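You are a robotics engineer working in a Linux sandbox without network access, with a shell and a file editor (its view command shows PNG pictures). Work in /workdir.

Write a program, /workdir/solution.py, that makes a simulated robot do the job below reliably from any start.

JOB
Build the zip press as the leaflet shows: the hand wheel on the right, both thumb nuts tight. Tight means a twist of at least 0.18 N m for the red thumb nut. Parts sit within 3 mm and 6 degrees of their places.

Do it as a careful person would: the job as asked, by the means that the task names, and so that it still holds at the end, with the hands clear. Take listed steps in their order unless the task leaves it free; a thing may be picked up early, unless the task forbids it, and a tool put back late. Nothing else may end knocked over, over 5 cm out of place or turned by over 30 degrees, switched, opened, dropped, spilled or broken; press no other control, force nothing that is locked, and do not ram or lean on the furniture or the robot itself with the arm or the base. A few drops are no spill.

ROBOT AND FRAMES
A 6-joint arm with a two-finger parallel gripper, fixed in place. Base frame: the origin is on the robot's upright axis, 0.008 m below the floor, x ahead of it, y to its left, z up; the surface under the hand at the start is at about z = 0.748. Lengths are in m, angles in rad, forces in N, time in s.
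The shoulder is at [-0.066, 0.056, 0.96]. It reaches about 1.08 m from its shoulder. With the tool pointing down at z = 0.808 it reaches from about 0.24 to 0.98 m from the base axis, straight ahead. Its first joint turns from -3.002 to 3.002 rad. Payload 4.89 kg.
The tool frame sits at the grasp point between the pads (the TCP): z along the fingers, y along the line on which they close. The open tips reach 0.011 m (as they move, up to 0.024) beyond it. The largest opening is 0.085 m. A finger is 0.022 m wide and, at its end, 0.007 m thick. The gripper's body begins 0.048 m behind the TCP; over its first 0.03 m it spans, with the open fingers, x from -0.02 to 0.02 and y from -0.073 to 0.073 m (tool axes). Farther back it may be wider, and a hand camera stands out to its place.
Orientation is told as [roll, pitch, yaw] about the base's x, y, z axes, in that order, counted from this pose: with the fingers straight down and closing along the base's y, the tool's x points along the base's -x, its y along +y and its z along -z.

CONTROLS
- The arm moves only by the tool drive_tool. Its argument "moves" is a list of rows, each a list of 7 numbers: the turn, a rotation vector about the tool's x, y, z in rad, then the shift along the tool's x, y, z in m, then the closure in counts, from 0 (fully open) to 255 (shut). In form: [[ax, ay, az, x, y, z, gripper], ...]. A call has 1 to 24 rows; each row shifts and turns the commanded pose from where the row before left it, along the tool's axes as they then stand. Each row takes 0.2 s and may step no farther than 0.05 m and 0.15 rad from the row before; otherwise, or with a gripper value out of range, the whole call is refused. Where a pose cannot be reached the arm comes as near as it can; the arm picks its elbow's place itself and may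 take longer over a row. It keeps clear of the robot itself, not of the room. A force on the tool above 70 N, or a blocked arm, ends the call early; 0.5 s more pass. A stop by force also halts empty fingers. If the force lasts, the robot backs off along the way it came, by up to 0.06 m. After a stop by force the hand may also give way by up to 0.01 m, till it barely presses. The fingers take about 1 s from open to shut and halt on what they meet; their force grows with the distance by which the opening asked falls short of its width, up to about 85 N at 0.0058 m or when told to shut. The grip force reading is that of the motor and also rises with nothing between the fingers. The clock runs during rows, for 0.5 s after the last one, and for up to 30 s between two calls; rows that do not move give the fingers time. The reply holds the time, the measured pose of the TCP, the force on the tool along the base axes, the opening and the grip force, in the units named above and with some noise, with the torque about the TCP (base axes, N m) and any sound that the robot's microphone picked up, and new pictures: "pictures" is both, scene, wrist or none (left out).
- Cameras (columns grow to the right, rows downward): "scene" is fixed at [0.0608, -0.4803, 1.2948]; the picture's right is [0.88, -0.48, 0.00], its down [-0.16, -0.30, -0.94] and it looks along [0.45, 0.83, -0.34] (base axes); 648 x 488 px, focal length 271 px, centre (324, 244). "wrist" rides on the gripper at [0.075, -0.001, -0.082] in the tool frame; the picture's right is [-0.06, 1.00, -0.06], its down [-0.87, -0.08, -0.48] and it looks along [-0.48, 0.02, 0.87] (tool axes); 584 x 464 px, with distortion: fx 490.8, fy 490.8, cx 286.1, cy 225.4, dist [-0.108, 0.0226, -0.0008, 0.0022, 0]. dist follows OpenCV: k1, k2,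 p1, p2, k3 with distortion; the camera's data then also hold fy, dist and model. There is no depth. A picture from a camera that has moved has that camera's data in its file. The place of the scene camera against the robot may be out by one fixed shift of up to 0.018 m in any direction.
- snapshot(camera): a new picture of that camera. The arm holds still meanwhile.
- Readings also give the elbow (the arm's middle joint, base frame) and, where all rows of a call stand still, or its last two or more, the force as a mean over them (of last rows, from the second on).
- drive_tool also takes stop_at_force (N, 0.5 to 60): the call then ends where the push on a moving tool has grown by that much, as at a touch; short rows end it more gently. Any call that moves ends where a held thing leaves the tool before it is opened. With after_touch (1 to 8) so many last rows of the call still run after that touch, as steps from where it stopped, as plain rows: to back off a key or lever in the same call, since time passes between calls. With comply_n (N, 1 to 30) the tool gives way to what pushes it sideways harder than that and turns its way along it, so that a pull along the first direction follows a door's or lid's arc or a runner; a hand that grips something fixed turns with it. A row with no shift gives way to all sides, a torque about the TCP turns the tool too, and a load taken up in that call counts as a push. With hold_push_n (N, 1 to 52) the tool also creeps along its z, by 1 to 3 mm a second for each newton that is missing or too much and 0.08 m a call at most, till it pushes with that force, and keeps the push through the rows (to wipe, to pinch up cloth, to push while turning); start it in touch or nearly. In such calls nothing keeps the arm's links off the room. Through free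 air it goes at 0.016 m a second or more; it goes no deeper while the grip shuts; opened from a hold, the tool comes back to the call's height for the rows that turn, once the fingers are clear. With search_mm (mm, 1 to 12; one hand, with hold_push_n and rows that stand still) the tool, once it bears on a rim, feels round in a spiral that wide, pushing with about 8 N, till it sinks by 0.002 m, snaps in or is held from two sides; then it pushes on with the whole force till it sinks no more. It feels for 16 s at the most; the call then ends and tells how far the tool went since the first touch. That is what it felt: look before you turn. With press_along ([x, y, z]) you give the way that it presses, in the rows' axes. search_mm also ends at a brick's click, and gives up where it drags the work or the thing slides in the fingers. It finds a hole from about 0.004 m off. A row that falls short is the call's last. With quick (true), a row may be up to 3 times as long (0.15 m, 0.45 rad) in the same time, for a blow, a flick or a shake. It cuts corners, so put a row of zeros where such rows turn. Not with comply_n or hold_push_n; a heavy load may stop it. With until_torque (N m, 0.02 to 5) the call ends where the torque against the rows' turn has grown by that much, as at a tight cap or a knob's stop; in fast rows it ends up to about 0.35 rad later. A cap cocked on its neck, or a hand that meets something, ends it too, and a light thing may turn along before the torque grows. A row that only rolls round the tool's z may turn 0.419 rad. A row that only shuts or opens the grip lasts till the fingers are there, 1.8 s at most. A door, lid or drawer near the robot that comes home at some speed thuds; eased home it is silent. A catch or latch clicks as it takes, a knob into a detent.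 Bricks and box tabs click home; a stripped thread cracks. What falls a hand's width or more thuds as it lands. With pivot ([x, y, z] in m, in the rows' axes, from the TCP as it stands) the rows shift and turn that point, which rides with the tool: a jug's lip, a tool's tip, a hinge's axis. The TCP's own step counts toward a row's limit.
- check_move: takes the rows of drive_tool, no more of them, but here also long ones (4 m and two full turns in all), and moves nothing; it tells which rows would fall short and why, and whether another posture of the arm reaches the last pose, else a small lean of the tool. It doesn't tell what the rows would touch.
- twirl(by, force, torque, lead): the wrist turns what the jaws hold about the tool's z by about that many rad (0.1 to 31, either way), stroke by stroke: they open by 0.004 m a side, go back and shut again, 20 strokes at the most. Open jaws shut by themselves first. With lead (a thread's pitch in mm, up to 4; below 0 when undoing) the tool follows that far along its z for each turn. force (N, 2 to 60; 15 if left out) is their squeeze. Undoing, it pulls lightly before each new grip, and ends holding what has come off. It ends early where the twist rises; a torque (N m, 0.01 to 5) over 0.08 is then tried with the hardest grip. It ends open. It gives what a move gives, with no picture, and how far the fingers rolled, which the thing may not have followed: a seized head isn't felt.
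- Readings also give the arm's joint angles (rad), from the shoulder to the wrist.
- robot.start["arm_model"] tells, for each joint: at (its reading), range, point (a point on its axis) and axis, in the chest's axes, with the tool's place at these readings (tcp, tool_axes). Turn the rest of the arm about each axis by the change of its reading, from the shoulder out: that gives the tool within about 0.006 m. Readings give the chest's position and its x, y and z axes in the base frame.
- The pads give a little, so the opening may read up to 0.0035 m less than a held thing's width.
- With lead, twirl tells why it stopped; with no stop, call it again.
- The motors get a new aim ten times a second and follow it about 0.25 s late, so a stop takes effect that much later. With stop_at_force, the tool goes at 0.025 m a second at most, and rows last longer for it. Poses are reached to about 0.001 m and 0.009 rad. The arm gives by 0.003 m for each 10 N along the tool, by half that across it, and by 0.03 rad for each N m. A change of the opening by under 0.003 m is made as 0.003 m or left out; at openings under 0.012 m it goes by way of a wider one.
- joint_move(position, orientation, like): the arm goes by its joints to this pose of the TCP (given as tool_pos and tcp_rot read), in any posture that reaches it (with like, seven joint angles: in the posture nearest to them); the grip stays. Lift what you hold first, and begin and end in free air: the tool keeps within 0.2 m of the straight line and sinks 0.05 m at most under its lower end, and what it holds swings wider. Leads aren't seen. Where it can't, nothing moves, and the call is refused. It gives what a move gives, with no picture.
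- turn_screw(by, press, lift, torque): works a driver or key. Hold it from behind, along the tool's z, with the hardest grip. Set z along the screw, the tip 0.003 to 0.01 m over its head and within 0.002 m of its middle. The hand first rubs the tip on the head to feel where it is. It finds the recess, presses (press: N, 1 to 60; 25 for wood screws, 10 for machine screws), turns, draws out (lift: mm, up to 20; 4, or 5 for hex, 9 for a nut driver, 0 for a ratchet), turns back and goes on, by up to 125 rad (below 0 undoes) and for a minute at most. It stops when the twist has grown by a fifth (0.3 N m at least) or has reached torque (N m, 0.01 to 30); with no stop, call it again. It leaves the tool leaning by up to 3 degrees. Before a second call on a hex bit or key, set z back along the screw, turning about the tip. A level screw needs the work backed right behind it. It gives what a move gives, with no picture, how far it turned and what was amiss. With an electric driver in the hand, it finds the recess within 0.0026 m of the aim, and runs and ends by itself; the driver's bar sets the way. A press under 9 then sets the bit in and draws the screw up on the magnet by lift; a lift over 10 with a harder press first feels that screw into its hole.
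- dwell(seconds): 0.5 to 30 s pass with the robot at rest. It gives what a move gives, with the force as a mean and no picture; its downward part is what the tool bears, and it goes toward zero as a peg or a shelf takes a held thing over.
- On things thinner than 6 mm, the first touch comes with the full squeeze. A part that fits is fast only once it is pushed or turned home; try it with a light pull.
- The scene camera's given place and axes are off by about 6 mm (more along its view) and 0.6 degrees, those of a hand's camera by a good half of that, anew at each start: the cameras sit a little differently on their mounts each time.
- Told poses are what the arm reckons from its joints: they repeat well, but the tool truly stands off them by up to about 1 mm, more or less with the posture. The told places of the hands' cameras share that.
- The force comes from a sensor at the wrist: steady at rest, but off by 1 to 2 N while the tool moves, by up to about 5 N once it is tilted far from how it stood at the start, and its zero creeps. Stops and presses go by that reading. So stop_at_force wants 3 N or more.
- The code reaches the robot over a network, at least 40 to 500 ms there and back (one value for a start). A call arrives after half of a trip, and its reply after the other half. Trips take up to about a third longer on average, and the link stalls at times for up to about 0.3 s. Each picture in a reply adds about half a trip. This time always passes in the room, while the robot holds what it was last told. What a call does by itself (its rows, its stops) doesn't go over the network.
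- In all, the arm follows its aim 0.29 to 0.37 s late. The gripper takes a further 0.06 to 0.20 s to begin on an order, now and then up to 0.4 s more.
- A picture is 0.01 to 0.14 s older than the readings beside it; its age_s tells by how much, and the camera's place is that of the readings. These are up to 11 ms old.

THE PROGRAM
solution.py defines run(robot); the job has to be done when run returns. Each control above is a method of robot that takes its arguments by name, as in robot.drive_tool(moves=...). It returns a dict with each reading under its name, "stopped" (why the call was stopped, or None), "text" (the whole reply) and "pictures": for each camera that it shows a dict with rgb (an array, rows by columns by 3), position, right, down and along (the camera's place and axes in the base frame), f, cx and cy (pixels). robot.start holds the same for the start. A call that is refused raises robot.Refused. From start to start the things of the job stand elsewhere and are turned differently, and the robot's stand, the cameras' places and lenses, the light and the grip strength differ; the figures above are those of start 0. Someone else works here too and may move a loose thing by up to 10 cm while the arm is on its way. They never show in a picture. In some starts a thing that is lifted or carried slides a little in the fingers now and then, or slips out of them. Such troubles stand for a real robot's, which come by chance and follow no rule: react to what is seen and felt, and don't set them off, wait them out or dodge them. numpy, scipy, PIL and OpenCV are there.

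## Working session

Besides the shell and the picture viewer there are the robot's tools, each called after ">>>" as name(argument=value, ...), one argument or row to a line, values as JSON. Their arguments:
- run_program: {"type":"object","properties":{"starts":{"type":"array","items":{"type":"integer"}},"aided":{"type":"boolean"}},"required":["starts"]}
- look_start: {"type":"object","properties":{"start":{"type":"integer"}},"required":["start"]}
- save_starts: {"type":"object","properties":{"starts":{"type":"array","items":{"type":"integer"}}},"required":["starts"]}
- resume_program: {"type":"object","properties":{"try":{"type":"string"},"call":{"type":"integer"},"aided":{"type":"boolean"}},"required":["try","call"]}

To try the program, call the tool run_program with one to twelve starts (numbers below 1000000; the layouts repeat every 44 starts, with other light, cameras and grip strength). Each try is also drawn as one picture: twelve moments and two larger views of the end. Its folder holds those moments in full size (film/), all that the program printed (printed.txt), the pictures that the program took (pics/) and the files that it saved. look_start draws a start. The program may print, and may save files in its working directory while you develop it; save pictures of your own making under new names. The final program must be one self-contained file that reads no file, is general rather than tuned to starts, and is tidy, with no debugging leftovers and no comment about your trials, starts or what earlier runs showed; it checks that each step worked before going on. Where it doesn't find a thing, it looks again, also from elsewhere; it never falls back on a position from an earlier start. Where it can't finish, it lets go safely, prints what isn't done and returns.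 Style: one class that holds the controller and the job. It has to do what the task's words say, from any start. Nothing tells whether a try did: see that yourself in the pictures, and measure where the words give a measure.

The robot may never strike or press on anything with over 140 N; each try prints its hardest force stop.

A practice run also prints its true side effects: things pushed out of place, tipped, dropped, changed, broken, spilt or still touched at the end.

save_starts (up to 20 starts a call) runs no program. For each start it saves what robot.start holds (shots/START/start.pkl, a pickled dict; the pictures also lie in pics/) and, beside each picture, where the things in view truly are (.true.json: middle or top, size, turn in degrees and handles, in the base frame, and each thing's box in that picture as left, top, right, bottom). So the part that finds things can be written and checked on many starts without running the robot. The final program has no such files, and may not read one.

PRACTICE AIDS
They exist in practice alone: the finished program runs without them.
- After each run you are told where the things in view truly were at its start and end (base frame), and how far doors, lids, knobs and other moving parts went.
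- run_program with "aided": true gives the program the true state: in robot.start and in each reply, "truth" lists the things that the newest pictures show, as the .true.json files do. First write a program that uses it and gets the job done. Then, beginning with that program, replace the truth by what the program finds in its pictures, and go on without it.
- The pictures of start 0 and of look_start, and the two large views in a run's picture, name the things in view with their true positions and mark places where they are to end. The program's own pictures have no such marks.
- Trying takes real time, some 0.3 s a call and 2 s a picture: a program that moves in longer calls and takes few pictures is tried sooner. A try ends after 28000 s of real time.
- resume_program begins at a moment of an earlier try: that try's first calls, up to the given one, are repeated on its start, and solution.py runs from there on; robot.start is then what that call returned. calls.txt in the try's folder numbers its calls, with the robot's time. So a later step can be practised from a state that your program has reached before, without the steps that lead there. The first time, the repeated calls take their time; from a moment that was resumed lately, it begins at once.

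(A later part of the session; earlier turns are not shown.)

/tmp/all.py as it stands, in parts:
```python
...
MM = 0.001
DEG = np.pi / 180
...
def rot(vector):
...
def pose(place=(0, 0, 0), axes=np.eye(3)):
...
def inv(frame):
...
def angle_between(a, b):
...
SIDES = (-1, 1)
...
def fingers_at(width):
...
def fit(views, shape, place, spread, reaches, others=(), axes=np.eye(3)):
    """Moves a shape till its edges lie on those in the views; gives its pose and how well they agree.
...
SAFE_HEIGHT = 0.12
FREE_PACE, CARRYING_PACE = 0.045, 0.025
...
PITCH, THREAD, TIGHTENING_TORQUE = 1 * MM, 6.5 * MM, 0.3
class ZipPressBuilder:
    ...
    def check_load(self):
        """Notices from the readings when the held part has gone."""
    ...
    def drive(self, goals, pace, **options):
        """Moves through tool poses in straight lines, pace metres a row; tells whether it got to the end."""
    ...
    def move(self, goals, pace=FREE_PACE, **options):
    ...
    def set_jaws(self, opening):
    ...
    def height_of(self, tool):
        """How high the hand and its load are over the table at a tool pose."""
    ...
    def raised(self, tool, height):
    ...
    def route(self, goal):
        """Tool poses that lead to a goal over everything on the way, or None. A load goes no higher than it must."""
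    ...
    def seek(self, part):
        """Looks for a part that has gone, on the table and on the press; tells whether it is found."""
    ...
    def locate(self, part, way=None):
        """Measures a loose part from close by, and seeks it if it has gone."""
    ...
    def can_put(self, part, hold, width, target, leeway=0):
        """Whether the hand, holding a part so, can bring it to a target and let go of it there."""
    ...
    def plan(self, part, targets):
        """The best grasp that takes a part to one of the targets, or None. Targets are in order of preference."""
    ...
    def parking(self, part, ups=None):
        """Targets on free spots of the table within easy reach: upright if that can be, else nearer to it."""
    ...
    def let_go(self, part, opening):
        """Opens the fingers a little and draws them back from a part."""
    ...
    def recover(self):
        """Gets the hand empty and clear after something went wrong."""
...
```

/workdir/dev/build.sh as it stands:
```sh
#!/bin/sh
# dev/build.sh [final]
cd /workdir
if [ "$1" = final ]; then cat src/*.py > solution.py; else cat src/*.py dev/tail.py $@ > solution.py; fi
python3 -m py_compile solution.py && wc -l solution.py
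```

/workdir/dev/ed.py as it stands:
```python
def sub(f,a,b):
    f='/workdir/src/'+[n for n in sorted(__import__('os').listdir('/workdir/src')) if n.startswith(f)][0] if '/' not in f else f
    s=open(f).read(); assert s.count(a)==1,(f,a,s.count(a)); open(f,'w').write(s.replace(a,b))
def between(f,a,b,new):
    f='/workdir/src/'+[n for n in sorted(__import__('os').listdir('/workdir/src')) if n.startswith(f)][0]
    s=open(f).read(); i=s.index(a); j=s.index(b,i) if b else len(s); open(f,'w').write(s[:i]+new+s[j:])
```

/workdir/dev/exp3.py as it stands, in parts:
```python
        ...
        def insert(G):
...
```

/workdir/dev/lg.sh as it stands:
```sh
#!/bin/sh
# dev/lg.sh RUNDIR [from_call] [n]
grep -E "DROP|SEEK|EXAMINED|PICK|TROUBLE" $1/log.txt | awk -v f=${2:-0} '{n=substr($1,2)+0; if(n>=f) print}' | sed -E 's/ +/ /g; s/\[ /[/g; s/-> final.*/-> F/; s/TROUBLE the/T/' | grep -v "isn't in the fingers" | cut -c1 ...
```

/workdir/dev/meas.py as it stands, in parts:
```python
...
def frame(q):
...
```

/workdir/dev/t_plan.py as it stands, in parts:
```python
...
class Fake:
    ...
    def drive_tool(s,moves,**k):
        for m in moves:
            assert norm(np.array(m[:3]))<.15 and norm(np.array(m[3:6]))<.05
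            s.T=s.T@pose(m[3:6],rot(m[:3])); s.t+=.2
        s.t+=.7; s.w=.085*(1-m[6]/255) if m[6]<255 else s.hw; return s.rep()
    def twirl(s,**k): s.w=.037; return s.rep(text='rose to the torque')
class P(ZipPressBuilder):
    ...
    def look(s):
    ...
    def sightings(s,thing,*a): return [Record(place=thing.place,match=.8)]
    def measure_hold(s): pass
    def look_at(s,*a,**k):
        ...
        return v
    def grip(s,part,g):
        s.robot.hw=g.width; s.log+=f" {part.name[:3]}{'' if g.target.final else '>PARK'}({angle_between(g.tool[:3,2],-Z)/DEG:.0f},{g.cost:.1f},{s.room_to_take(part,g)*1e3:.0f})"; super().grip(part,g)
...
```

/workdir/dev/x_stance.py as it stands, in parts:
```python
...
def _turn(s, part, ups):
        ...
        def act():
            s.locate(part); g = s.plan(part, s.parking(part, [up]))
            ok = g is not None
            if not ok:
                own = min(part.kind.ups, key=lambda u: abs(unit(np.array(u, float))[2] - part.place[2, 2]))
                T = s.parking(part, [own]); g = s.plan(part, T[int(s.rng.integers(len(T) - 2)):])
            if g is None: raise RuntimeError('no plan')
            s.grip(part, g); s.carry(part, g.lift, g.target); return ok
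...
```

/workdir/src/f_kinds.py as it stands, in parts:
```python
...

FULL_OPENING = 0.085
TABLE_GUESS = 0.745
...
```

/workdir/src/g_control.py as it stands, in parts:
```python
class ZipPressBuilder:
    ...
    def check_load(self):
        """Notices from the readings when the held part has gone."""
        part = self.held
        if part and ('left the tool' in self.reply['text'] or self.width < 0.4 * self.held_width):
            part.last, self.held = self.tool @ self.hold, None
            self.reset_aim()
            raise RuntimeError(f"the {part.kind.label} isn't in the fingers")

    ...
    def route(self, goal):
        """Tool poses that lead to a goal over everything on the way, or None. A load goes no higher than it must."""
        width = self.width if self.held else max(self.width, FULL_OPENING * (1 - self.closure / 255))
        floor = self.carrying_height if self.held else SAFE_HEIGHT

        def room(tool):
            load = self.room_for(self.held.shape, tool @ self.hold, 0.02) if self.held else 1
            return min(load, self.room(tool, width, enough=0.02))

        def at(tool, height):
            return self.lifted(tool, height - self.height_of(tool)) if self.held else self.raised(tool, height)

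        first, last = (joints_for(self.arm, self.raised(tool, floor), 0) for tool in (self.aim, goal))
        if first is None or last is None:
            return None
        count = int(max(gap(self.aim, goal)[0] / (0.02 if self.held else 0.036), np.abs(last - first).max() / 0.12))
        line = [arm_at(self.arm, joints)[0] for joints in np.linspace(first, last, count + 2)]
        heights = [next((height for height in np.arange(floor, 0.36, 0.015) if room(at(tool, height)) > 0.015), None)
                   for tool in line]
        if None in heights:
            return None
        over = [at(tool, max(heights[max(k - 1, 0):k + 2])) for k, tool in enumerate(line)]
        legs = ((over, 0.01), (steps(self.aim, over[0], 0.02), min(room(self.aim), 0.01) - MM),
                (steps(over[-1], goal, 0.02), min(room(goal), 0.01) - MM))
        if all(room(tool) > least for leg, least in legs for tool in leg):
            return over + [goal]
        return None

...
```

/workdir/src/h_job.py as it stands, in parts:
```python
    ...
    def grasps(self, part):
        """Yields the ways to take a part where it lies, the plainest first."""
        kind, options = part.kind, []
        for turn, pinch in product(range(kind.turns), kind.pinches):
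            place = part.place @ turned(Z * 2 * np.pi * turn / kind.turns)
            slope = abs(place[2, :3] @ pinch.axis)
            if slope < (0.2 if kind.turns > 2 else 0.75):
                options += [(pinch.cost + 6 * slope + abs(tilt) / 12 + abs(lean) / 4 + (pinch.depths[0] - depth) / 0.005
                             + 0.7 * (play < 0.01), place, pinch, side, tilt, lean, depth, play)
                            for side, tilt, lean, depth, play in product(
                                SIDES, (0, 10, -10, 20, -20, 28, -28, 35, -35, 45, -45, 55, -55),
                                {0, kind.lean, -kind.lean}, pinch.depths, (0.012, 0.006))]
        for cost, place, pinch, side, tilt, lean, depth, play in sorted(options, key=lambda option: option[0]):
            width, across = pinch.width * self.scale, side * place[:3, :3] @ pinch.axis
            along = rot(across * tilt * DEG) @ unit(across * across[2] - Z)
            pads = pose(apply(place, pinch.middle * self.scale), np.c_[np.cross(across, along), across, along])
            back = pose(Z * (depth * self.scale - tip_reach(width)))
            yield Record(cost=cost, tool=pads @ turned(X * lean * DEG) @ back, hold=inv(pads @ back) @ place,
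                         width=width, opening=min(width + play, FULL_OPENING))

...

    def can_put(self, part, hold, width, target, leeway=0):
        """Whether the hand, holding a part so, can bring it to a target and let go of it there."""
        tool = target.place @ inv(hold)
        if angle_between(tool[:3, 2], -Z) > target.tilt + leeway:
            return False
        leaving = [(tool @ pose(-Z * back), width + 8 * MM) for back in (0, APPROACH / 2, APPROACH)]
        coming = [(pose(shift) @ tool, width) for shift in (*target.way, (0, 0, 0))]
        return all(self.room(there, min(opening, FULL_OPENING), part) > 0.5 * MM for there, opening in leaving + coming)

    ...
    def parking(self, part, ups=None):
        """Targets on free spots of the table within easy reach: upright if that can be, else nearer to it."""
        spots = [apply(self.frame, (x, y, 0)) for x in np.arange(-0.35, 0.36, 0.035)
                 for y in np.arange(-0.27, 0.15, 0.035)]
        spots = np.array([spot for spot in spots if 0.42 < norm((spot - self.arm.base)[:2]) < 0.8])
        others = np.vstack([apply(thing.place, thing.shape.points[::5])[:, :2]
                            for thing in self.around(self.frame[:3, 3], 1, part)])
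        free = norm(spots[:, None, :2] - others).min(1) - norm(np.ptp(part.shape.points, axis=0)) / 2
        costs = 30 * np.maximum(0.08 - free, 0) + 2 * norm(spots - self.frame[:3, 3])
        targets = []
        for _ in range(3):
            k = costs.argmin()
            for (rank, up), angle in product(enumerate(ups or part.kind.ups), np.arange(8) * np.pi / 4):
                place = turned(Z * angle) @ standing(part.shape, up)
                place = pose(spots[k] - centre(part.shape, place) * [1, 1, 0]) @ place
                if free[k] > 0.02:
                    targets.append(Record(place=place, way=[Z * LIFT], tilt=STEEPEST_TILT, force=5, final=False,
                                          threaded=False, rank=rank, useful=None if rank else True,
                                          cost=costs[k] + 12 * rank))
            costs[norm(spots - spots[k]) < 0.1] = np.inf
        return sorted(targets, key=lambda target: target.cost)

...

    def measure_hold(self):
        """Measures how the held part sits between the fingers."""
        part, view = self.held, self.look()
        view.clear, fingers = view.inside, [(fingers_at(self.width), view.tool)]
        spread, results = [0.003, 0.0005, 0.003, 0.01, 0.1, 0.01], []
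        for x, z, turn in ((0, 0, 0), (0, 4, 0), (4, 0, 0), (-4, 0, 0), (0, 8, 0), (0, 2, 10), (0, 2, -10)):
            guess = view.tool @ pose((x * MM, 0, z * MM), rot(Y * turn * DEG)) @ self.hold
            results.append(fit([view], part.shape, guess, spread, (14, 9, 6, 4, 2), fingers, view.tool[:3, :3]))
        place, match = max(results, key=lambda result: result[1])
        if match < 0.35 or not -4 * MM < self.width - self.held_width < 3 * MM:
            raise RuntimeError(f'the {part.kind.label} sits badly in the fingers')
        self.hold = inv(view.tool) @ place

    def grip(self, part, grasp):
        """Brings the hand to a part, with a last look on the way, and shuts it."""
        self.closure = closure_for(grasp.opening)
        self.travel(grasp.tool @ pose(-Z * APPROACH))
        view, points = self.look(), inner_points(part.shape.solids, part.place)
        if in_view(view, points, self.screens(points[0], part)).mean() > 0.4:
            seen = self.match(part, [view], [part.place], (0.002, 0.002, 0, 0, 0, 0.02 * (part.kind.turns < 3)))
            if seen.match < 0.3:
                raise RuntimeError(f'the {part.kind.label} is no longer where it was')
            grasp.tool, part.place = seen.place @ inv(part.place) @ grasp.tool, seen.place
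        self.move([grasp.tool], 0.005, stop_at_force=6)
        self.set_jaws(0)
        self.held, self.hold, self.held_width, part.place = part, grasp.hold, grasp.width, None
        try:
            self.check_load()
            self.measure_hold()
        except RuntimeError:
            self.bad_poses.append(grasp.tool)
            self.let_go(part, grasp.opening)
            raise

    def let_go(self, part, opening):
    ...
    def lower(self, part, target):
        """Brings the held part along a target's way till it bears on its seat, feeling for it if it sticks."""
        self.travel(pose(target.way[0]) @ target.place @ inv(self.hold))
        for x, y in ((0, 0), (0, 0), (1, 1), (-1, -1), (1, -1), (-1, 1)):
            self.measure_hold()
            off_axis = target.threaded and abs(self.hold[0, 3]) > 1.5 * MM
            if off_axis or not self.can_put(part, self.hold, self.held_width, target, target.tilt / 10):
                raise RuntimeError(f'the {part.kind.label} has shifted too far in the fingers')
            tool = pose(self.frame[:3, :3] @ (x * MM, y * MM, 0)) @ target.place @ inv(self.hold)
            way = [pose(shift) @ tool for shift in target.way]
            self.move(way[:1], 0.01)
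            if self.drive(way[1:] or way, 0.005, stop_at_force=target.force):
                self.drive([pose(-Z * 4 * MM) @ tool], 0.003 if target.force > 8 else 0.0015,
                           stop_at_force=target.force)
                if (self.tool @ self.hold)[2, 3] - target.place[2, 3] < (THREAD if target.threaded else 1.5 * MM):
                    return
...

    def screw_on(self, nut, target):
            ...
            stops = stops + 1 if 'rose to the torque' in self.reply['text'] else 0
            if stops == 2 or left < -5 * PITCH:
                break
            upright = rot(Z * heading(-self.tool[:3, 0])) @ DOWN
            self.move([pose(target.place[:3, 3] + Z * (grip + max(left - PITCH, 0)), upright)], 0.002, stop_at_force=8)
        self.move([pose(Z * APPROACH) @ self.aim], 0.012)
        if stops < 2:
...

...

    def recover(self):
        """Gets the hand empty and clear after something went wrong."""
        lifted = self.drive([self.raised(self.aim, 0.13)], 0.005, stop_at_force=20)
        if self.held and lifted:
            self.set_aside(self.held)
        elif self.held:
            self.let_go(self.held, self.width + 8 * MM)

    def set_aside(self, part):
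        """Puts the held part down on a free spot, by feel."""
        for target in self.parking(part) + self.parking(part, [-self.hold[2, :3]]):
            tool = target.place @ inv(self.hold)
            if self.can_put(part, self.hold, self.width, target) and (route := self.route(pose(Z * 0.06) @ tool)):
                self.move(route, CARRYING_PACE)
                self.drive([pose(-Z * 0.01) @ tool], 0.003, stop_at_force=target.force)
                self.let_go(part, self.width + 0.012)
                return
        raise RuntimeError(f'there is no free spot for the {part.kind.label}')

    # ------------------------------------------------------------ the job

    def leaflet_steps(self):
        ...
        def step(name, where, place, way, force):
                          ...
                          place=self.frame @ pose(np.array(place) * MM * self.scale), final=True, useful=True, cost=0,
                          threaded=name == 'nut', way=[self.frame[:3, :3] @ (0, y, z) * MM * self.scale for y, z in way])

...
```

View /workdir/dev/m.png

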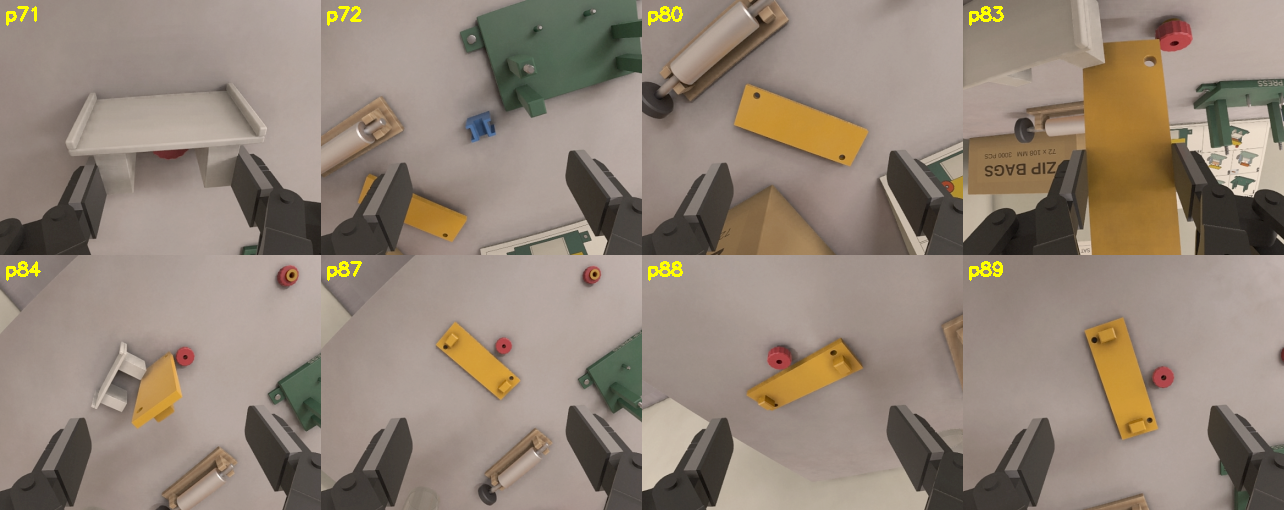

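```bash
cd /workdir; grep -h -o "heard: [a-z ,]*" runs/01[3-7]_*/log.txt | sort | uniq -c; cat > /tmp/e.py <<'E'
import sys; sys.path.insert(0,'/workdir/dev')
from ed import *
sub('f_','FULL_OPENING = 0.085','FULL_OPENING, SQUEEZE = 0.085, 0.005')
sub('g_',"self.width < 0.4 * self.held_width):","self.width < max(self.held_width - SQUEEZE, 0) + 1.3 * MM):")
sub('g_','''        floor = self.carrying_height if self.held else SAFE_HEIGHT
''','''        lower_end = min(self.height_of(self.aim), self.height_of(goal), SAFE_HEIGHT)
        floor = max(self.carrying_height, lower_end) if self.held else SAFE_HEIGHT
''')
sub('h_','''            if slope < (0.2 if kind.turns > 2 else 0.75):
                options += [(pinch.cost + 6 * slope + abs(tilt) / 12 + abs(lean) / 4 + (pinch.depths[0] - depth) / 0.005
                             + 0.7 * (play < 0.01), place, pinch, side, tilt, lean, depth, play)
                            for side, tilt, lean, depth, play in product(
                                SIDES, (0, 10, -10, 20, -20, 28, -28, 35, -35, 45, -45, 55, -55),
                                {0, kind.lean, -kind.lean}, pinch.depths, (0.012, 0.006))]
''','''            if slope > (0.2 if kind.turns > 2 else 0.75):
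                continue
            for side, tilt, lean, depth, play in product(SIDES, tilts, leans, pinch.depths, (0.012, 0.006)):
                cost = (pinch.cost + 6 * slope + abs(tilt) / 12 + abs(lean) / 4 + (pinch.depths[0] - depth) / 0.005
                        + 0.7 * (play < 0.01))
                options.append((cost, place, pinch, side, tilt, lean, depth, play))
''')
sub('h_','''        kind, options = part.kind, []
''','''        kind, options = part.kind, []
        own_tilt = min(round(angle_between(part.place[:3, 2], Z) / DEG), 55)
        tilts = {sign * tilt for sign in SIDES for tilt in (0, 10, 20, 28, 35, 45, 55, own_tilt)}
        leans = {0, kind.lean, -kind.lean}
''')
sub('h_','''    def can_put(self, part, hold, width, target, leeway=0):
        """Whether the hand, holding a part so, can bring it to a target and let go of it there."""
        tool = target.place @ inv(hold)
        if angle_between(tool[:3, 2], -Z) > target.tilt + leeway:
''','''    def can_put(self, part, hold, width, target, lenient=False):
        """Whether the hand, holding a part so, can bring it to a target and let go of it there."""
        tool = pose(Z * lenient * target.tolerance / 2) @ target.place @ inv(hold)
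        if angle_between(tool[:3, 2], -Z) > target.tilt + lenient * (DEG + target.tilt / 10):
''')
sub('h_','''threaded=False, rank=rank, useful=None if rank else True,
                                          cost=costs[k] + 12 * rank))''','''threaded=False, tolerance=5 * MM, rank=rank, useful=None if rank else True,
                                          cost=costs[k] + 12 * rank))''')
sub('h_','''                          threaded=name == 'nut', way=[self.frame[:3, :3] @ (0, y, z) * MM * self.scale for y, z in way])''','''                          threaded=name == 'nut', tolerance=THREAD if name == 'nut' else 1.5 * MM,
                          way=[self.frame[:3, :3] @ (0, y, z) * MM * self.scale for y, z in way])''')
sub('h_','''< (THREAD if target.threaded else 1.5 * MM):''','''< target.tolerance:''')
between('h_','    def measure_hold','    def grip(','''    def measure_hold(self):
        """Measures how the held part sits between the fingers; tells whether it is seen there."""
        part, view = self.held, self.look()
        view.clear, results = view.inside, []
        screens = [(fingers_at(self.width), view.tool), *self.screens(view.tool[:3, 3])]
        for x, z, turn in ((0, 0, 0), (0, 4, 0), (4, 0, 0), (-4, 0, 0), (0, 8, 0), (0, 13, 0),
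                           (0, 0, 1), (0, 6, -1), (0, 2, 10), (0, 2, -10)):
            guess = view.tool @ pose((x * MM, 0, z * MM), rot(Y * turn * DEG)) @ self.hold
            spread = [0.003, 0.0005, 0.003, 0.01, 0.1 if turn else 0, 0.01]
            place, match = fit([view], part.shape, guess, spread, (14, 9, 6, 4, 2), screens, view.tool[:3, :3])
            results.append((place, match - 0.04 * bool(turn)))
        place, match = max(results, key=lambda result: result[1])
        if match > 0.35:
            self.hold = inv(view.tool) @ place
        return match > 0.35

''')
sub('h_','''        self.set_jaws(0)
        self.held, self.hold, self.held_width, part.place = part, grasp.hold, grasp.width, None
        try:
            self.check_load()
            self.measure_hold()
        except RuntimeError:
            self.bad_poses.append(grasp.tool)
            self.let_go(part, grasp.opening)
            raise
''','''        self.set_jaws(grasp.width - SQUEEZE)
        self.held, self.hold, self.held_width, part.place = part, grasp.hold, grasp.width, None
        if abs(self.width - grasp.width) > 2.5 * MM:
            self.bad_poses.append(grasp.tool)
            self.let_go(part, grasp.opening)
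            raise RuntimeError(f"the fingers didn't get a proper hold of the {part.kind.label}")
        self.measure_hold()
''')
sub('h_','''            self.measure_hold()
            off_axis = target.threaded and abs(self.hold[0, 3]) > 1.5 * MM
            if off_axis or not self.can_put(part, self.hold, self.held_width, target, target.tilt / 10):
''','''            unseen = not self.measure_hold() and target.final
            off_axis = target.threaded and abs(self.hold[0, 3]) > 1.5 * MM
            if unseen or off_axis or not self.can_put(part, self.hold, self.held_width, target, lenient=True):
''')
sub('h_','''            if stops == 2 or left < -5 * PITCH:
                break''','''            if stops == 2 or left < -5 * PITCH or self.width < self.held_width - SQUEEZE:
                break''')
sub('h_','''            self.move([pose(target.place[:3, 3] + Z * (grip + max(left - PITCH, 0)), upright)], 0.002, stop_at_force=8)''','''            self.drive([pose(target.place[:3, 3] + Z * (grip + max(left - PITCH, 0)), upright)], 0.002, stop_at_force=8)''')
between('h_','    def recover','    # ------------------------------------------------------------ the job','''    def recover(self):
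        """Gets the hand empty and clear after something went wrong. A part that is stuck is left where it is."""
        self.drive([self.raised(self.aim, 0.13)], 0.005, stop_at_force=20)
        if self.held and self.reply['stopped']:
            self.let_go(self.held, self.width + 8 * MM)
        elif self.held:
            self.set_aside(self.held)

    def set_aside(self, part):
        """Puts the held part down by feel, on a free spot if there is one."""
        for target in self.parking(part) + self.parking(part, [-self.hold[2, :3]]):
            above = pose(Z * 0.06) @ target.place @ inv(self.hold)
            if self.can_put(part, self.hold, self.width, target, lenient=True) and (route := self.route(above)):
                self.move(route, CARRYING_PACE)
                break
        self.drive([pose(-Z * (self.height_of(self.aim) + 0.01)) @ self.aim], 0.003, stop_at_force=5)
        self.let_go(part, self.width + 0.012)

''')
E
python3 /tmp/e.py && (timeout 570 python3 dev/t_plan.py 0 34 & timeout 570 python3 dev/t_right.py 9 nut shelf; wait) | grep -v "is built" | cut -c1-250; dev/build.sh
```

```text
     30 heard: thud
      1 heard: thud, thud
9 nut [216.2 139.7   5.4] yaw11 tip47: [w26 0/47 c2>r0] cpu2
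9 nut [-296.6  107.3   12.7] yaw34 tip90: [w26 0/43 c2>r1] [w26 0/47 c2>r0] cpu7
9 nut [170.8 -83.2  15.8] yaw-77 tip180: [w26 55/35 c9>r2] [w26 35/55 c5>r0] cpu26
9 shelf [169.6 165.5  34.1] yaw36 tip75: [w50 28/47 c4>r0] cpu1
9 shelf [229.7 137.7  19.3] yaw-76 tip82: [w72 28/54 c7>r0] cpu2
9 shelf [ 32.7 141.6  41.2] yaw36 tip180: [w72 55/43 c8>r2] [w72 28/54 c7>r0] cpu8
lower left bearing block: the fingers didn't get a proper hold of the bearing block
lower left bearing block: the fingers didn't get a proper hold of the bearing block
lower left bearing block: the fingers didn't get a proper hold of the bearing block
lower left bearing block: the fingers didn't get a proper hold of the bearing block
lower left bearing block: the fingers didn't get a proper hold of the bearing block
lower left bearing block: the fingers didn't get a proper hold of the bearing block
lower left bearing block: the fingers didn't get a proper hold of the bearing block
lower left bearing block: the fingers didn't get a proper hold of the bearing block
lower left bearing block: the fingers didn't get a proper hold of the bearing block
lower left bearing block: the fingers didn't get a proper hold of the bearing block
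lower left bearing block: the fingers didn't get a proper hold of the bearing block
lower left bearing block: the fingers didn't get a proper hold of the bearing block
lower left bearing block: the fingers didn't get a proper hold of the bearing block
lower left bearing block: the fingers didn't get a proper hold of the bearing block
lower left bearing block: the fingers didn't get a proper hold of the bearing block
lower left bearing block: the fingers didn't get a proper hold of the bearing block
Not done: lower left bearing block, lower right bearing block, drive roller, upper left bearing block, upper right bearing block, rubber roller, bridge plate, left thumb nut, right thumb nut, feed shelf
0  blo(0,0.1,10) blo(0,0.4,10) blo(10,1.0,10) blo(10,1.2,10) blo(10,1.4,10) blo(10,1.7,10) blo(20,1.8,10) blo(20,2.1,10) blo(0,2.1,10) blo(20,2.3,10) blo(0,2.4,10) blo(20,2.5,10) blo(10,3.0,10) blo(10,3.2,10) blo(10,3.4,10) blo(10,3.7,10) sim 291 cpu
lower left bearing block: the fingers didn't get a proper hold of the bearing block
lower left bearing block: the fingers didn't get a proper hold of the bearing block
lower left bearing block: the fingers didn't get a proper hold of the bearing block
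lower left bearing block: the fingers didn't get a proper hold of the bearing block
lower left bearing block: the fingers didn't get a proper hold of the bearing block
lower left bearing block: the fingers didn't get a proper hold of the bearing block
lower left bearing block: the fingers didn't get a proper hold of the bearing block
lower left bearing block: the fingers didn't get a proper hold of the bearing block
lower left bearing block: the fingers didn't get a proper hold of the bearing block
lower left bearing block: the fingers didn't get a proper hold of the bearing block
lower left bearing block: the fingers didn't get a proper hold of the bearing block
lower left bearing block: the fingers didn't get a proper hold of the bearing block
lower left bearing block: the fingers didn't get a proper hold of the bearing block
lower left bearing block: the fingers didn't get a proper hold of the bearing block
lower left bearing block: the fingers didn't get a proper hold of the bearing block
lower left bearing block: the fingers didn't get a proper hold of the bearing block
Not done: lower left bearing block, lower right bearing block, drive roller, upper left bearing block, upper right bearing block, rubber roller, bridge plate, left thumb nut, right thumb nut, feed shelf
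34  blo(0,0.0,7) blo(0,0.5,7) blo(10,0.9,7) blo(10,1.3,7) blo(20,1.7,9) blo(0,2.0,7) blo(20,2.1,9) blo(0,2.5,7) blo(10,2.9,7) blo(10,3.3,7) blo(20,3.7,9) blo(0,4.0,7) blo(20,4.1,9) blo(0,4.5,7) blo(10,4.9,7) blo(10,5.3,7) sim 287 cpu 39
1608 solution.py
```

```bash
cd /workdir && python3 - <<'E'
import sys; sys.path.insert(0,'/workdir/dev')
from ed import *
sub('/workdir/dev/t_plan.py',"s.w=.085*(1-m[6]/255) if m[6]<255 else s.hw","s.w=max(.085*(1-m[6]/255),s.hw)")
sub('/workdir/dev/t_plan.py',"def measure_hold(s): pass","def measure_hold(s): return True")
sub('/workdir/dev/x_stance.py',"            s.locate(part); g = s.plan(part, s.parking(part, [up]))","            [s.seek(t) for t in s.things if t.place is None and t.last is not None]\n            s.locate(part); g = s.plan(part, s.parking(part, [up]))")
E
(timeout 570 python3 dev/t_plan.py 0 & timeout 570 python3 dev/t_plan.py 34; wait) | cut -c1-250 | tail -6; dev/build.sh
```

```text
The zip press is built.
0  blo(0,0.1,10) blo(0,0.2,7) bri>PARK(0,0.9,7) sil(0,0.4,10) blo(0,0.1,10) blo(0,0.1,10) ora(0,0.4,10) bri(0,0.2,10) nut(0,0.2,10) nut(0,0.2,10) she(0,0.2,10) sim 297 cpu 12
The zip press is built.
34  blo(0,0.0,7) blo(0,0.2,8) bri>PARK(0,0.8,10) sil(0,0.4,10) blo(0,0.1,10) blo(0,0.2,10) ora(0,0.4,10) bri(0,0.4,10) nut>PARK(20,3.0,10) nut(0,0.2,10) nut>PARK(28,3.7,10) nut(0,0.2,10) she(0,0.1,10) sim 349 cpu 26
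1608 solution.py
```

>>> run_program(
  starts=[59,60,61,62,63,64,65,66,67,68],
)

```text
start 59: the program ran to its end; ended at 770 s after 227 calls; force stops 0; side effects: none; picture: runs/018_start59/film.png
truly, at the start (base frame, m): blue bearing block middle [0.638, 0.612, 0.758], turned 33.0 degrees; blue bearing block middle [0.105, 0.757, 0.758], turned 40.0 degrees; blue bearing block middle [0.315, 0.509, 0.758], turned 168.0 degrees; blue bearing block middle [0.004, 0.595, 0.758], turned -130.0 degrees; silver drive roller middle [0.675, 0.428, 0.773], turned -8.0 degrees; orange rubber roller middle [0.391, 0.661, 0.773], turned -10.0 degrees; yellow bridge plate middle [0.498, 0.279, 0.753], turned 89.0 degrees; white feed shelf middle [0.432, 0.296, 0.764], turned 90.0 degrees; red thumb nut middle [0.203, 0.745, 0.752], turned -132.0 degrees; red thumb nut middle [0.248, 0.751, 0.752], turned 30.0 degrees; wooden roller rest middle [0.663, 0.43, 0.76], turned -8.0 degrees
truly, at the end (base frame, m): blue bearing block middle [0.523, 0.483, 0.77], turned -39.0 degrees; blue bearing block middle [0.435, 0.553, 0.798], turned -39.0 degrees; blue bearing block middle [0.436, 0.553, 0.77], turned 141.0 degrees; silver drive roller middle [0.489, 0.51, 0.778], turned -39.0 degrees; yellow bridge plate middle [0.48, 0.518, 0.821], turned 141.0 degrees; white feed shelf middle [0.453, 0.486, 0.776], turned 141.0 degrees; red thumb nut middle [0.513, 0.47, 0.838], turned 161.0 degrees; red thumb nut middle [0.446, 0.566, 0.838], turned -19.0 degrees; wooden roller rest middle [0.392, 0.662, 0.76], turned -10.0 degrees; wooden roller rest middle [0.663, 0.43, 0.76], turned -8.0 degrees; leaflet middle [0.715, 0.745, 0.869], turned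 -35.0 degrees
The zip press is built.
[0] parks, cpu 48

start 60: the program ran to its end; ended at 5264 s after 1461 calls; force stops 0; side effects: press table on the floor; picture: runs/018_start60/film.png
truly, at the start (base frame, m): blue bearing block middle [0.482, 0.287, 0.755], turned -6.0 degrees; blue bearing block middle [0.354, 0.576, 0.755], turned 119.0 degrees; blue bearing block middle [0.41, 0.687, 0.755], turned -77.0 degrees; blue bearing block middle [0.681, 0.623, 0.755], turned -44.0 degrees; silver drive roller middle [0.886, 0.241, 0.77], turned -51.0 degrees; orange rubber roller middle [0.526, 0.701, 0.77], turned -40.0 degrees; yellow bridge plate middle [0.632, 0.171, 0.75], turned -177.0 degrees; white feed shelf middle [0.77, 0.462, 0.761], turned -22.0 degrees; red thumb nut middle [0.6, 0.545, 0.748], turned 8.0 degrees; red thumb nut middle [0.617, 0.589, 0.748], turned -5.0 degrees; tumbler middle [0.298, 0.334, 0.787], turned 156.0 degrees
truly, at the end (base frame, m): blue bearing block middle [0.58, 0.471, 0.795], turned 133.0 degrees; blue bearing block middle [0.659, 0.387, 0.795], turned -47.0 degrees; blue bearing block middle [0.659, 0.387, 0.767], turned -47.0 degrees; silver drive roller middle [0.629, 0.419, 0.775], turned -47.0 degrees; yellow bridge plate middle [0.619, 0.428, 0.82], turned 133.0 degrees; white feed shelf middle [0.2, -0.833, 0.021], turned -108.0 degrees; red thumb nut middle [0.592, 0.482, 0.837], turned 82.0 degrees; red thumb nut middle [0.647, 0.376, 0.837], turned 45.0 degrees; tumbler middle [0.298, 0.334, 0.787], turned 156.0 degrees
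Not done: feed shelf
[0] parks, cpu 2013

start 61: the program ran to its end; ended at 784 s after 252 calls; force stops 0; side effects: none; picture: runs/018_start61/film.png
truly, at the start (base frame, m): blue bearing block middle [0.546, -0.13, 0.758], turned 138.0 degrees; blue bearing block middle [0.865, 0.144, 0.758], turned -78.0 degrees; blue bearing block middle [0.625, 0.142, 0.758], turned 3.0 degrees; blue bearing block middle [0.701, 0.074, 0.758], turned -9.0 degrees; silver drive roller middle [0.763, -0.504, 0.774], turned -66.0 degrees; orange rubber roller middle [0.772, 0.081, 0.774], turned -115.0 degrees; yellow bridge plate middle [0.788, -0.267, 0.752], turned -91.0 degrees; white feed shelf middle [0.583, -0.328, 0.764], turned -87.0 degrees; red thumb nut middle [0.66, -0.016, 0.75], turned -61.0 degrees; red thumb nut middle [0.947, 0.025, 0.75], turned -124.0 degrees; tumbler middle [0.509, 0.043, 0.788], turned 113.0 degrees; wooden roller rest middle [0.773, 0.08, 0.76], turned -115.0 degrees
truly, at the end (base frame, m): blue bearing block middle [0.73, -0.117, 0.77], turned 92.0 degrees; blue bearing block middle [0.73, -0.117, 0.8], turned 92.0 degrees; blue bearing block middle [0.734, -0.238, 0.77], turned -88.0 degrees; silver drive roller middle [0.733, -0.192, 0.779], turned -88.0 degrees; orange rubber roller middle [0.732, -0.179, 0.809], turned 92.0 degrees; yellow bridge plate middle [0.732, -0.178, 0.825], turned -88.0 degrees; white feed shelf middle [0.688, -0.179, 0.776], turned -89.0 degrees; red thumb nut middle [0.747, -0.117, 0.843], turned -99.0 degrees; red thumb nut middle [0.716, -0.238, 0.843], turned -112.0 degrees; leaflet middle [0.953, -0.232, 0.88], turned -89.0 degrees; tumbler middle [0.509, 0.043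, 0.788], turned 113.0 degrees; wooden roller rest middle [0.773, 0.08, 0.76], turned -115.0 degrees; wooden roller rest middle [0.756, -0.491, 0.76], turned -66.0 degrees
The zip press is built.
[1] parks, cpu 70

start 62: the program ran to its end; ended at 804 s after 246 calls; force stops 0; side effects: none; picture: runs/018_start62/film.png
truly, at the start (base frame, m): blue bearing block middle [0.391, 0.33, 0.756], turned -36.0 degrees; blue bearing block middle [0.664, 0.37, 0.756], turned 88.0 degrees; blue bearing block middle [0.663, 0.548, 0.756], turned 33.0 degrees; blue bearing block middle [0.517, 0.4, 0.756], turned 38.0 degrees; silver drive roller middle [0.686, 0.001, 0.771], turned -39.0 degrees; orange rubber roller middle [0.446, 0.554, 0.771], turned -64.0 degrees; yellow bridge plate middle [0.604, 0.174, 0.751], turned 164.0 degrees; white feed shelf middle [0.697, 0.302, 0.762], turned -114.0 degrees; red thumb nut middle [0.55, 0.448, 0.749], turned -111.0 degrees; red thumb nut middle [0.529, 0.597, 0.749], turned -43.0 degrees; wooden roller rest middle [0.447, 0.554, 0.758], turned -64.0 degrees
truly, at the end (base frame, m): blue bearing block middle [0.556, 0.341, 0.767], turned 129.0 degrees; blue bearing block middle [0.628, 0.251, 0.767], turned 129.0 degrees; silver drive roller middle [0.601, 0.286, 0.776], turned -51.0 degrees; orange rubber roller middle [0.593, 0.296, 0.805], turned 129.0 degrees; yellow bridge plate middle [0.593, 0.296, 0.82], turned 129.0 degrees; white feed shelf middle [0.559, 0.27, 0.774], turned -51.0 degrees; red thumb nut middle [0.569, 0.351, 0.837], turned -170.0 degrees; red thumb nut middle [0.615, 0.241, 0.837], turned 141.0 degrees; wooden roller rest middle [0.675, 0.009, 0.758],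 turned -39.0 degrees; tumbler middle [0.843, 0.13, 0.787], turned -153.0 degrees; wooden roller rest middle [0.447, 0.554, 0.758], turned -64.0 degrees; leaflet middle [0.92, 0.455, 0.878], turned -52.0 degrees
The zip press is built.
[0] parks, cpu 58

start 63: the program ran to its end; ended at 857 s after 271 calls; force stops 0; side effects: none; picture: runs/018_start63/film.png
truly, at the start (base frame, m): blue bearing block middle [0.493, 0.322, 0.765], turned 107.0 degrees; blue bearing block middle [0.764, 0.494, 0.765], turned -68.0 degrees; blue bearing block middle [0.394, 0.581, 0.765], turned 139.0 degrees; blue bearing block middle [0.497, 0.371, 0.765], turned -48.0 degrees; silver drive roller middle [0.765, 0.251, 0.781], turned -53.0 degrees; orange rubber roller middle [0.487, 0.674, 0.781], turned 0.0 degrees; yellow bridge plate middle [0.899, 0.367, 0.76], turned -66.0 degrees; white feed shelf middle [0.669, 0.58, 0.771], turned 121.0 degrees; red thumb nut middle [0.478, 0.514, 0.758], turned -177.0 degrees; red thumb nut middle [0.628, 0.691, 0.758], turned 33.0 degrees; wooden roller rest middle [0.487, 0.675, 0.767], turned 0.0 degrees
truly, at the end (base frame, m): blue bearing block middle [0.571, 0.491, 0.807], turned 140.0 degrees; blue bearing block middle [0.664, 0.414, 0.777], turned -40.0 degrees; blue bearing block middle [0.664, 0.414, 0.807], turned 140.0 degrees; blue bearing block middle [0.572, 0.492, 0.777], turned -40.0 degrees; silver drive roller middle [0.629, 0.444, 0.786], turned -40.0 degrees; yellow bridge plate middle [0.618, 0.453, 0.833], turned -40.0 degrees; white feed shelf middle [0.589, 0.419, 0.783], turned 140.0 degrees; red thumb nut middle [0.583, 0.505, 0.85], turned -20.0 degrees; red thumb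 nut middle [0.652, 0.4, 0.85], turned -167.0 degrees; wooden roller rest middle [0.758, 0.257, 0.767], turned -54.0 degrees; wooden roller rest middle [0.487, 0.675, 0.767], turned 0.0 degrees; leaflet middle [0.851, 0.697, 0.882], turned -44.0 degrees; tumbler middle [0.654, 0.083, 0.796], turned 76.0 degrees
The zip press is built.
[0] parks, cpu 86

start 64: the program ran to its end; ended at 783 s after 241 calls; force stops 0; side effects: none; picture: runs/018_start64/film.png
truly, at the start (base frame, m): blue bearing block middle [0.68, 0.388, 0.763], turned -43.0 degrees; blue bearing block middle [0.506, 0.495, 0.763], turned 144.0 degrees; blue bearing block middle [0.766, 0.456, 0.763], turned 123.0 degrees; blue bearing block middle [0.721, 0.424, 0.763], turned -48.0 degrees; silver drive roller middle [0.846, 0.079, 0.778], turned -50.0 degrees; orange rubber roller middle [0.424, 0.439, 0.778], turned -43.0 degrees; yellow bridge plate middle [0.751, 0.277, 0.758], turned 109.0 degrees; white feed shelf middle [0.54, 0.226, 0.769], turned -142.0 degrees; red thumb nut middle [0.674, 0.547, 0.756], turned 11.0 degrees; red thumb nut middle [0.597, 0.53, 0.756], turned -33.0 degrees; wooden roller rest middle [0.425, 0.44, 0.765], turned -43.0 degrees
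truly, at the end (base frame, m): blue bearing block middle [0.601, 0.366, 0.774], turned -47.0 degrees; blue bearing block middle [0.601, 0.366, 0.802], turned 133.0 degrees; blue bearing block middle [0.677, 0.284, 0.774], turned -47.0 degrees; silver drive roller middle [0.648, 0.315, 0.782], turned -47.0 degrees; yellow bridge plate middle [0.639, 0.324, 0.825], turned 133.0 degrees; white feed shelf middle [0.61, 0.297, 0.78], turned -47.0 degrees; red thumb nut middle [0.665, 0.273, 0.842], turned 146.0 degrees; red thumb nut middle [0.612, 0.377, 0.842], turned 110.0 degrees; wooden roller rest middle [0.425, 0.44, 0.765], turned -43.0 degrees; wooden roller rest middle [0.838, 0.089, 0.765], turned -50.0 degrees; leaflet middle [0.944, 0.483, 0.877], turned -47.0 degrees
The zip press is built.
[0] parks, cpu 64

start 65: the program ran to its end; ended at 1662 s after 1007 calls; force stops 0; side effects: press nut on the floor; picture: runs/018_start65/film.png
truly, at the start (base frame, m): blue bearing block middle [0.24, 0.551, 0.761], turned -92.0 degrees; blue bearing block middle [0.244, 0.652, 0.761], turned -30.0 degrees; blue bearing block middle [0.452, 0.471, 0.761], turned -174.0 degrees; blue bearing block middle [0.536, 0.326, 0.761], turned -132.0 degrees; silver drive roller middle [0.829, 0.237, 0.777], turned -3.0 degrees; orange rubber roller middle [0.382, 0.573, 0.777], turned -29.0 degrees; yellow bridge plate middle [0.85, 0.397, 0.756], turned -39.0 degrees; white feed shelf middle [0.665, 0.589, 0.768], turned 114.0 degrees; red thumb nut middle [0.621, 0.769, 0.754], turned 4.0 degrees; red thumb nut middle [0.606, 0.85, 0.754], turned 75.0 degrees; wooden roller rest middle [0.383, 0.574, 0.763], turned -29.0 degrees
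truly, at the end (base frame, m): blue bearing block middle [0.57, 0.5, 0.803], turned -38.0 degrees; blue bearing block middle [0.571, 0.5, 0.773], turned -38.0 degrees; silver drive roller middle [0.628, 0.455, 0.782], turned -38.0 degrees; yellow bridge plate middle [0.617, 0.464, 0.828], turned -38.0 degrees; white feed shelf middle [0.665, 0.589, 0.768], turned 114.0 degrees; red thumb nut middle [0.581, 0.514, 0.845], turned 133.0 degrees; tumbler middle [0.455, 0.758, 0.792], turned 102.0 degrees; wooden roller rest middle [0.383, 0.574, 0.763], turned -29.0 degrees
Not done: right thumb nut, feed shelf
[2] parks, cpu 218

start 66: the program ran to its end; ended at 924 s after 278 calls; force stops 0; side effects: none; picture: runs/018_start66/film.png
truly, at the start (base frame, m): blue bearing block middle [0.436, 0.589, 0.761], turned -21.0 degrees; blue bearing block middle [0.168, 0.514, 0.761], turned -173.0 degrees; blue bearing block middle [0.524, 0.56, 0.761], turned -160.0 degrees; blue bearing block middle [0.278, 0.692, 0.761], turned -105.0 degrees; silver drive roller middle [0.644, 0.126, 0.776], turned -55.0 degrees; orange rubber roller middle [0.305, 0.554, 0.776], turned -27.0 degrees; yellow bridge plate middle [0.762, 0.227, 0.756], turned 136.0 degrees; white feed shelf middle [0.599, 0.464, 0.767], turned -158.0 degrees; red thumb nut middle [0.395, 0.649, 0.754], turned -67.0 degrees; red thumb nut middle [0.486, 0.627, 0.754], turned 51.0 degrees; tumbler middle [0.28, 0.374, 0.792], turned -128.0 degrees; wooden roller rest middle [0.305, 0.555, 0.763], turned -27.0 degrees
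truly, at the end (base frame, m): blue bearing block middle [0.55, 0.35, 0.772], turned -41.0 degrees; blue bearing block middle [0.461, 0.427, 0.802], turned 139.0 degrees; blue bearing block middle [0.461, 0.428, 0.772], turned 139.0 degrees; silver drive roller middle [0.516, 0.38, 0.781], turned -41.0 degrees; yellow bridge plate middle [0.506, 0.389, 0.827], turned 139.0 degrees; white feed shelf middle [0.477, 0.356, 0.779], turned 139.0 degrees; red thumb nut middle [0.538, 0.337, 0.844], turned -45.0 degrees; red thumb nut middle [0.472, 0.44, 0.844], turned 93.0 degrees; tumbler middle [0.28, 0.374, 0.792], turned -128.0 degrees; wooden roller rest middle [0.305, 0.555, 0.763], turned -27.0 degrees; wooden roller rest middle [0.637, 0.138, 0.763], turned -55.0 degrees; leaflet middle [0.681, 0.695, 0.879], turned -37.0 degrees
The zip press is built.
[0] parks, cpu 78

start 67: the program ran to its end; ended at 1542 s after 410 calls; force stops 0; side effects: none; picture: runs/018_start67/film.png
truly, at the start (base frame, m): blue bearing block middle [0.581, 0.379, 0.758], turned 67.0 degrees; blue bearing block middle [0.502, 0.463, 0.758], turned 38.0 degrees; blue bearing block middle [0.181, 0.525, 0.758], turned 86.0 degrees; blue bearing block middle [0.223, 0.791, 0.758], turned -176.0 degrees; silver drive roller middle [0.56, 0.211, 0.773], turned -31.0 degrees; orange rubber roller middle [0.223, 0.631, 0.773], turned -27.0 degrees; yellow bridge plate middle [0.729, 0.428, 0.752], turned -21.0 degrees; white feed shelf middle [0.463, 0.58, 0.764], turned -37.0 degrees; red thumb nut middle [0.31, 0.427, 0.751], turned 67.0 degrees; red thumb nut middle [0.416, 0.546, 0.751], turned -14.0 degrees; leaflet middle [0.538, 0.72, 0.866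], turned -40.0 degrees; tumbler middle [0.19, 0.366, 0.789], turned -2.0 degrees; wooden roller rest middle [0.223, 0.632, 0.76], turned -27.0 degrees; wooden roller rest middle [0.548, 0.217, 0.76], turned -31.0 degrees
truly, at the end (base frame, m): blue bearing block middle [0.482, 0.401, 0.769], turned 138.0 degrees; blue bearing block middle [0.394, 0.481, 0.769], turned 138.0 degrees; blue bearing block middle [0.394, 0.48, 0.799], turned 138.0 degrees; blue bearing block middle [0.482, 0.402, 0.799], turned 138.0 degrees; silver drive roller middle [0.449, 0.431, 0.778], turned -42.0 degrees; orange rubber roller middle [0.438, 0.441, 0.807], turned 138.0 degrees; yellow bridge plate middle [0.439, 0.441, 0.823], turned -42.0 degrees; white feed shelf middle [0.409, 0.409, 0.776], turned -42.0 degrees; red thumb nut middle [0.471, 0.389, 0.841], turned 108.0 degrees; red thumb nut middle [0.406, 0.493, 0.841], turned 65.0 degrees; wooden roller rest middle [0.549, 0.219, 0.76], turned -32.0 degrees; tumbler middle [0.19, 0.366, 0.789], turned -2.0 degrees; leaflet middle [0.538, 0.72, 0.866], turned -40.0 degrees; wooden roller rest middle [0.223, 0.631, 0.76], turned -27.0 degrees
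Not done: feed shelf
[0] parks, cpu 428

start 68: the program ran to its end; ended at 1013 s after 295 calls; force stops 0; side effects: none; picture: runs/018_start68/film.png
truly, at the start (base frame, m): blue bearing block middle [0.489, 0.496, 0.761], turned 15.0 degrees; blue bearing block middle [0.666, 0.519, 0.761], turned -2.0 degrees; blue bearing block middle [0.38, 0.723, 0.761], turned 80.0 degrees; blue bearing block middle [0.287, 0.563, 0.761], turned 4.0 degrees; silver drive roller middle [0.736, 0.285, 0.776], turned -41.0 degrees; orange rubber roller middle [0.475, 0.664, 0.776], turned -74.0 degrees; yellow bridge plate middle [0.776, 0.445, 0.756], turned -11.0 degrees; white feed shelf middle [0.9, 0.307, 0.767], turned 3.0 degrees; red thumb nut middle [0.666, 0.653, 0.754], turned 0.0 degrees; red thumb nut middle [0.613, 0.745, 0.754], turned 112.0 degrees; wooden roller rest middle [0.726, 0.293, 0.763], turned -41.0 degrees
truly, at the end (base frame, m): blue bearing block middle [0.583, 0.511, 0.772], turned -42.0 degrees; blue bearing block middle [0.669, 0.434, 0.772], turned 138.0 degrees; blue bearing block middle [0.583, 0.511, 0.801], turned -42.0 degrees; silver drive roller middle [0.635, 0.464, 0.781], turned -42.0 degrees; yellow bridge plate middle [0.626, 0.472, 0.825], turned -42.0 degrees; white feed shelf middle [0.598, 0.441, 0.778], turned -42.0 degrees; red thumb nut middle [0.593, 0.523, 0.842], turned 85.0 degrees; red thumb nut middle [0.657, 0.422, 0.842], turned -144.0 degrees; wooden roller rest middle [0.726, 0.293, 0.763], turned -41.0 degrees; wooden roller rest middle [0.476, 0.664, 0.763], turned -74.0 degrees; leaflet middle [0.917, 0.667, 0.879], turned -37.0 degrees
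The zip press is built.
[2] parks, cpu 117
```

```bash
cd /workdir; python3 dev/slips.py 018; for s in 60 65 67; do echo == $s; dev/lg.sh runs/018_start$s 175 14; done
```

```text
018 60 [224 shelf tip0 tilt0 w4 [-41.3 -70.5 155. ]  w0.0 ->  none
018 63 [83 silver tip0 tilt0 w30 [153.2 -27.3 141.8]  w25.3 ->   [189. -37.8 48. ] yaw-11 tip11
018 65 [209 nut tip0 tilt28 w26 [ -9.3 -141.5 60.7]  w20.5 ->  none
018 67 [193 nut tip0 tilt0 w26 [-30.7 -55.2 138.9]  w20.5 ->   [-51.5 -64. 11.8] yaw40 tip0
018 67 [260 shelf tip0 tilt0 w4 [-42.3 -53.1 77.5]  w0.0 ->   [ -0.5 -43.2 11.8] yaw0 tip0
== 60
[194 p65 614s] PICK nut [-118.6 107.2 0. ] yaw49 tip0 tilt0 w25/37 cost0.2 -> F
[217 p70 846s] PICK shelf [82.1 134.1 -0. ] yaw25 tip0 tilt0 w4/16 cost0.2 -> F
[225 p72 865s] SEEK shelf
[238 p78 914s] EXAMINED shelf no
[245 p81 949s] EXAMINED shelf no
[275 p96 1040s] EXAMINED shelf no
[282 p99 1081s] EXAMINED shelf no
[312 p114 1179s] EXAMINED shelf no
[319 p117 1211s] EXAMINED shelf no
[319 p117 1211s] SEEK shelf
[349 p132 1299s] EXAMINED shelf no
[356 p135 1338s] EXAMINED shelf no
[387 p150 1442s] EXAMINED shelf no
[394 p153 1475s] EXAMINED shelf no
== 65
[178 p59 346s] PICK nut [-0.9 -199.9 -0. ] yaw41 tip0 tilt0 w26/38 cost0.2 -> F
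[201 p64 541s] PICK nut [-248.6 296.2 0. ] yaw38 tip0 tilt28 w26/38 cost3.6 -> PARK [0. -200. 0.] yaw38 tip0
[210 p66 566s] SEEK nut
[223 p72 599s] EXAMINED nut no
[271 p96 668s] SEEK nut
[319 p120 733s] T thumb nut is nowhere to be seen
[320 p120 738s] SEEK nut
[368 p144 799s] T thumb nut is nowhere to be seen
[369 p144 804s] SEEK nut
[417 p168 865s] T thumb nut is nowhere to be seen
[418 p168 870s] SEEK nut
[466 p192 931s] T thumb nut is nowhere to be seen
[467 p192 936s] SEEK nut
[515 p216 996s] T thumb nut is nowhere to be seen
== 67
[186 p60 552s] PICK nut [-86. -96.1 -0. ] yaw42 tip0 tilt0 w26/38 cost0.3 -> F
[194 p62 568s] SEEK nut
[207 p68 598s] EXAMINED nut [-51.5 -64. 11.8] yaw40 tip0
[215 p72 617s] EXAMINED nut [-51.6 -64. 11.8] yaw41 tip0
[215 p72 617s] PICK nut [-51.6 -64. 11.8] yaw41 tip0 tilt0 w26/38 cost0.7 -> F
[249 p81 863s] EXAMINED shelf [-74.4 120.1 0. ] yaw5 tip0
[249 p81 863s] PICK shelf [-74.4 120.1 0. ] yaw5 tip0 tilt0 w4/16 cost0.0 -> F
[261 p84 894s] SEEK shelf
[274 p90 929s] EXAMINED shelf [-0.5 -43.2 11.8] yaw0 tip0
[282 p94 960s] EXAMINED shelf [-0.6 -43.4 11.8] yaw0 tip0
[282 p94 960s] PICK-PRESS shelf [-0.6 -43.4 11.8] yaw0 tip0
[282 p94 960s] T feed shelf can't be taken as it lies
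[291 p98 1000s] EXAMINED shelf [-0.5 -43.4 11.8] yaw0 tip0
[291 p98 1000s] PICK-PRESS shelf [-0.5 -43.4 11.8] yaw0 tip0
```

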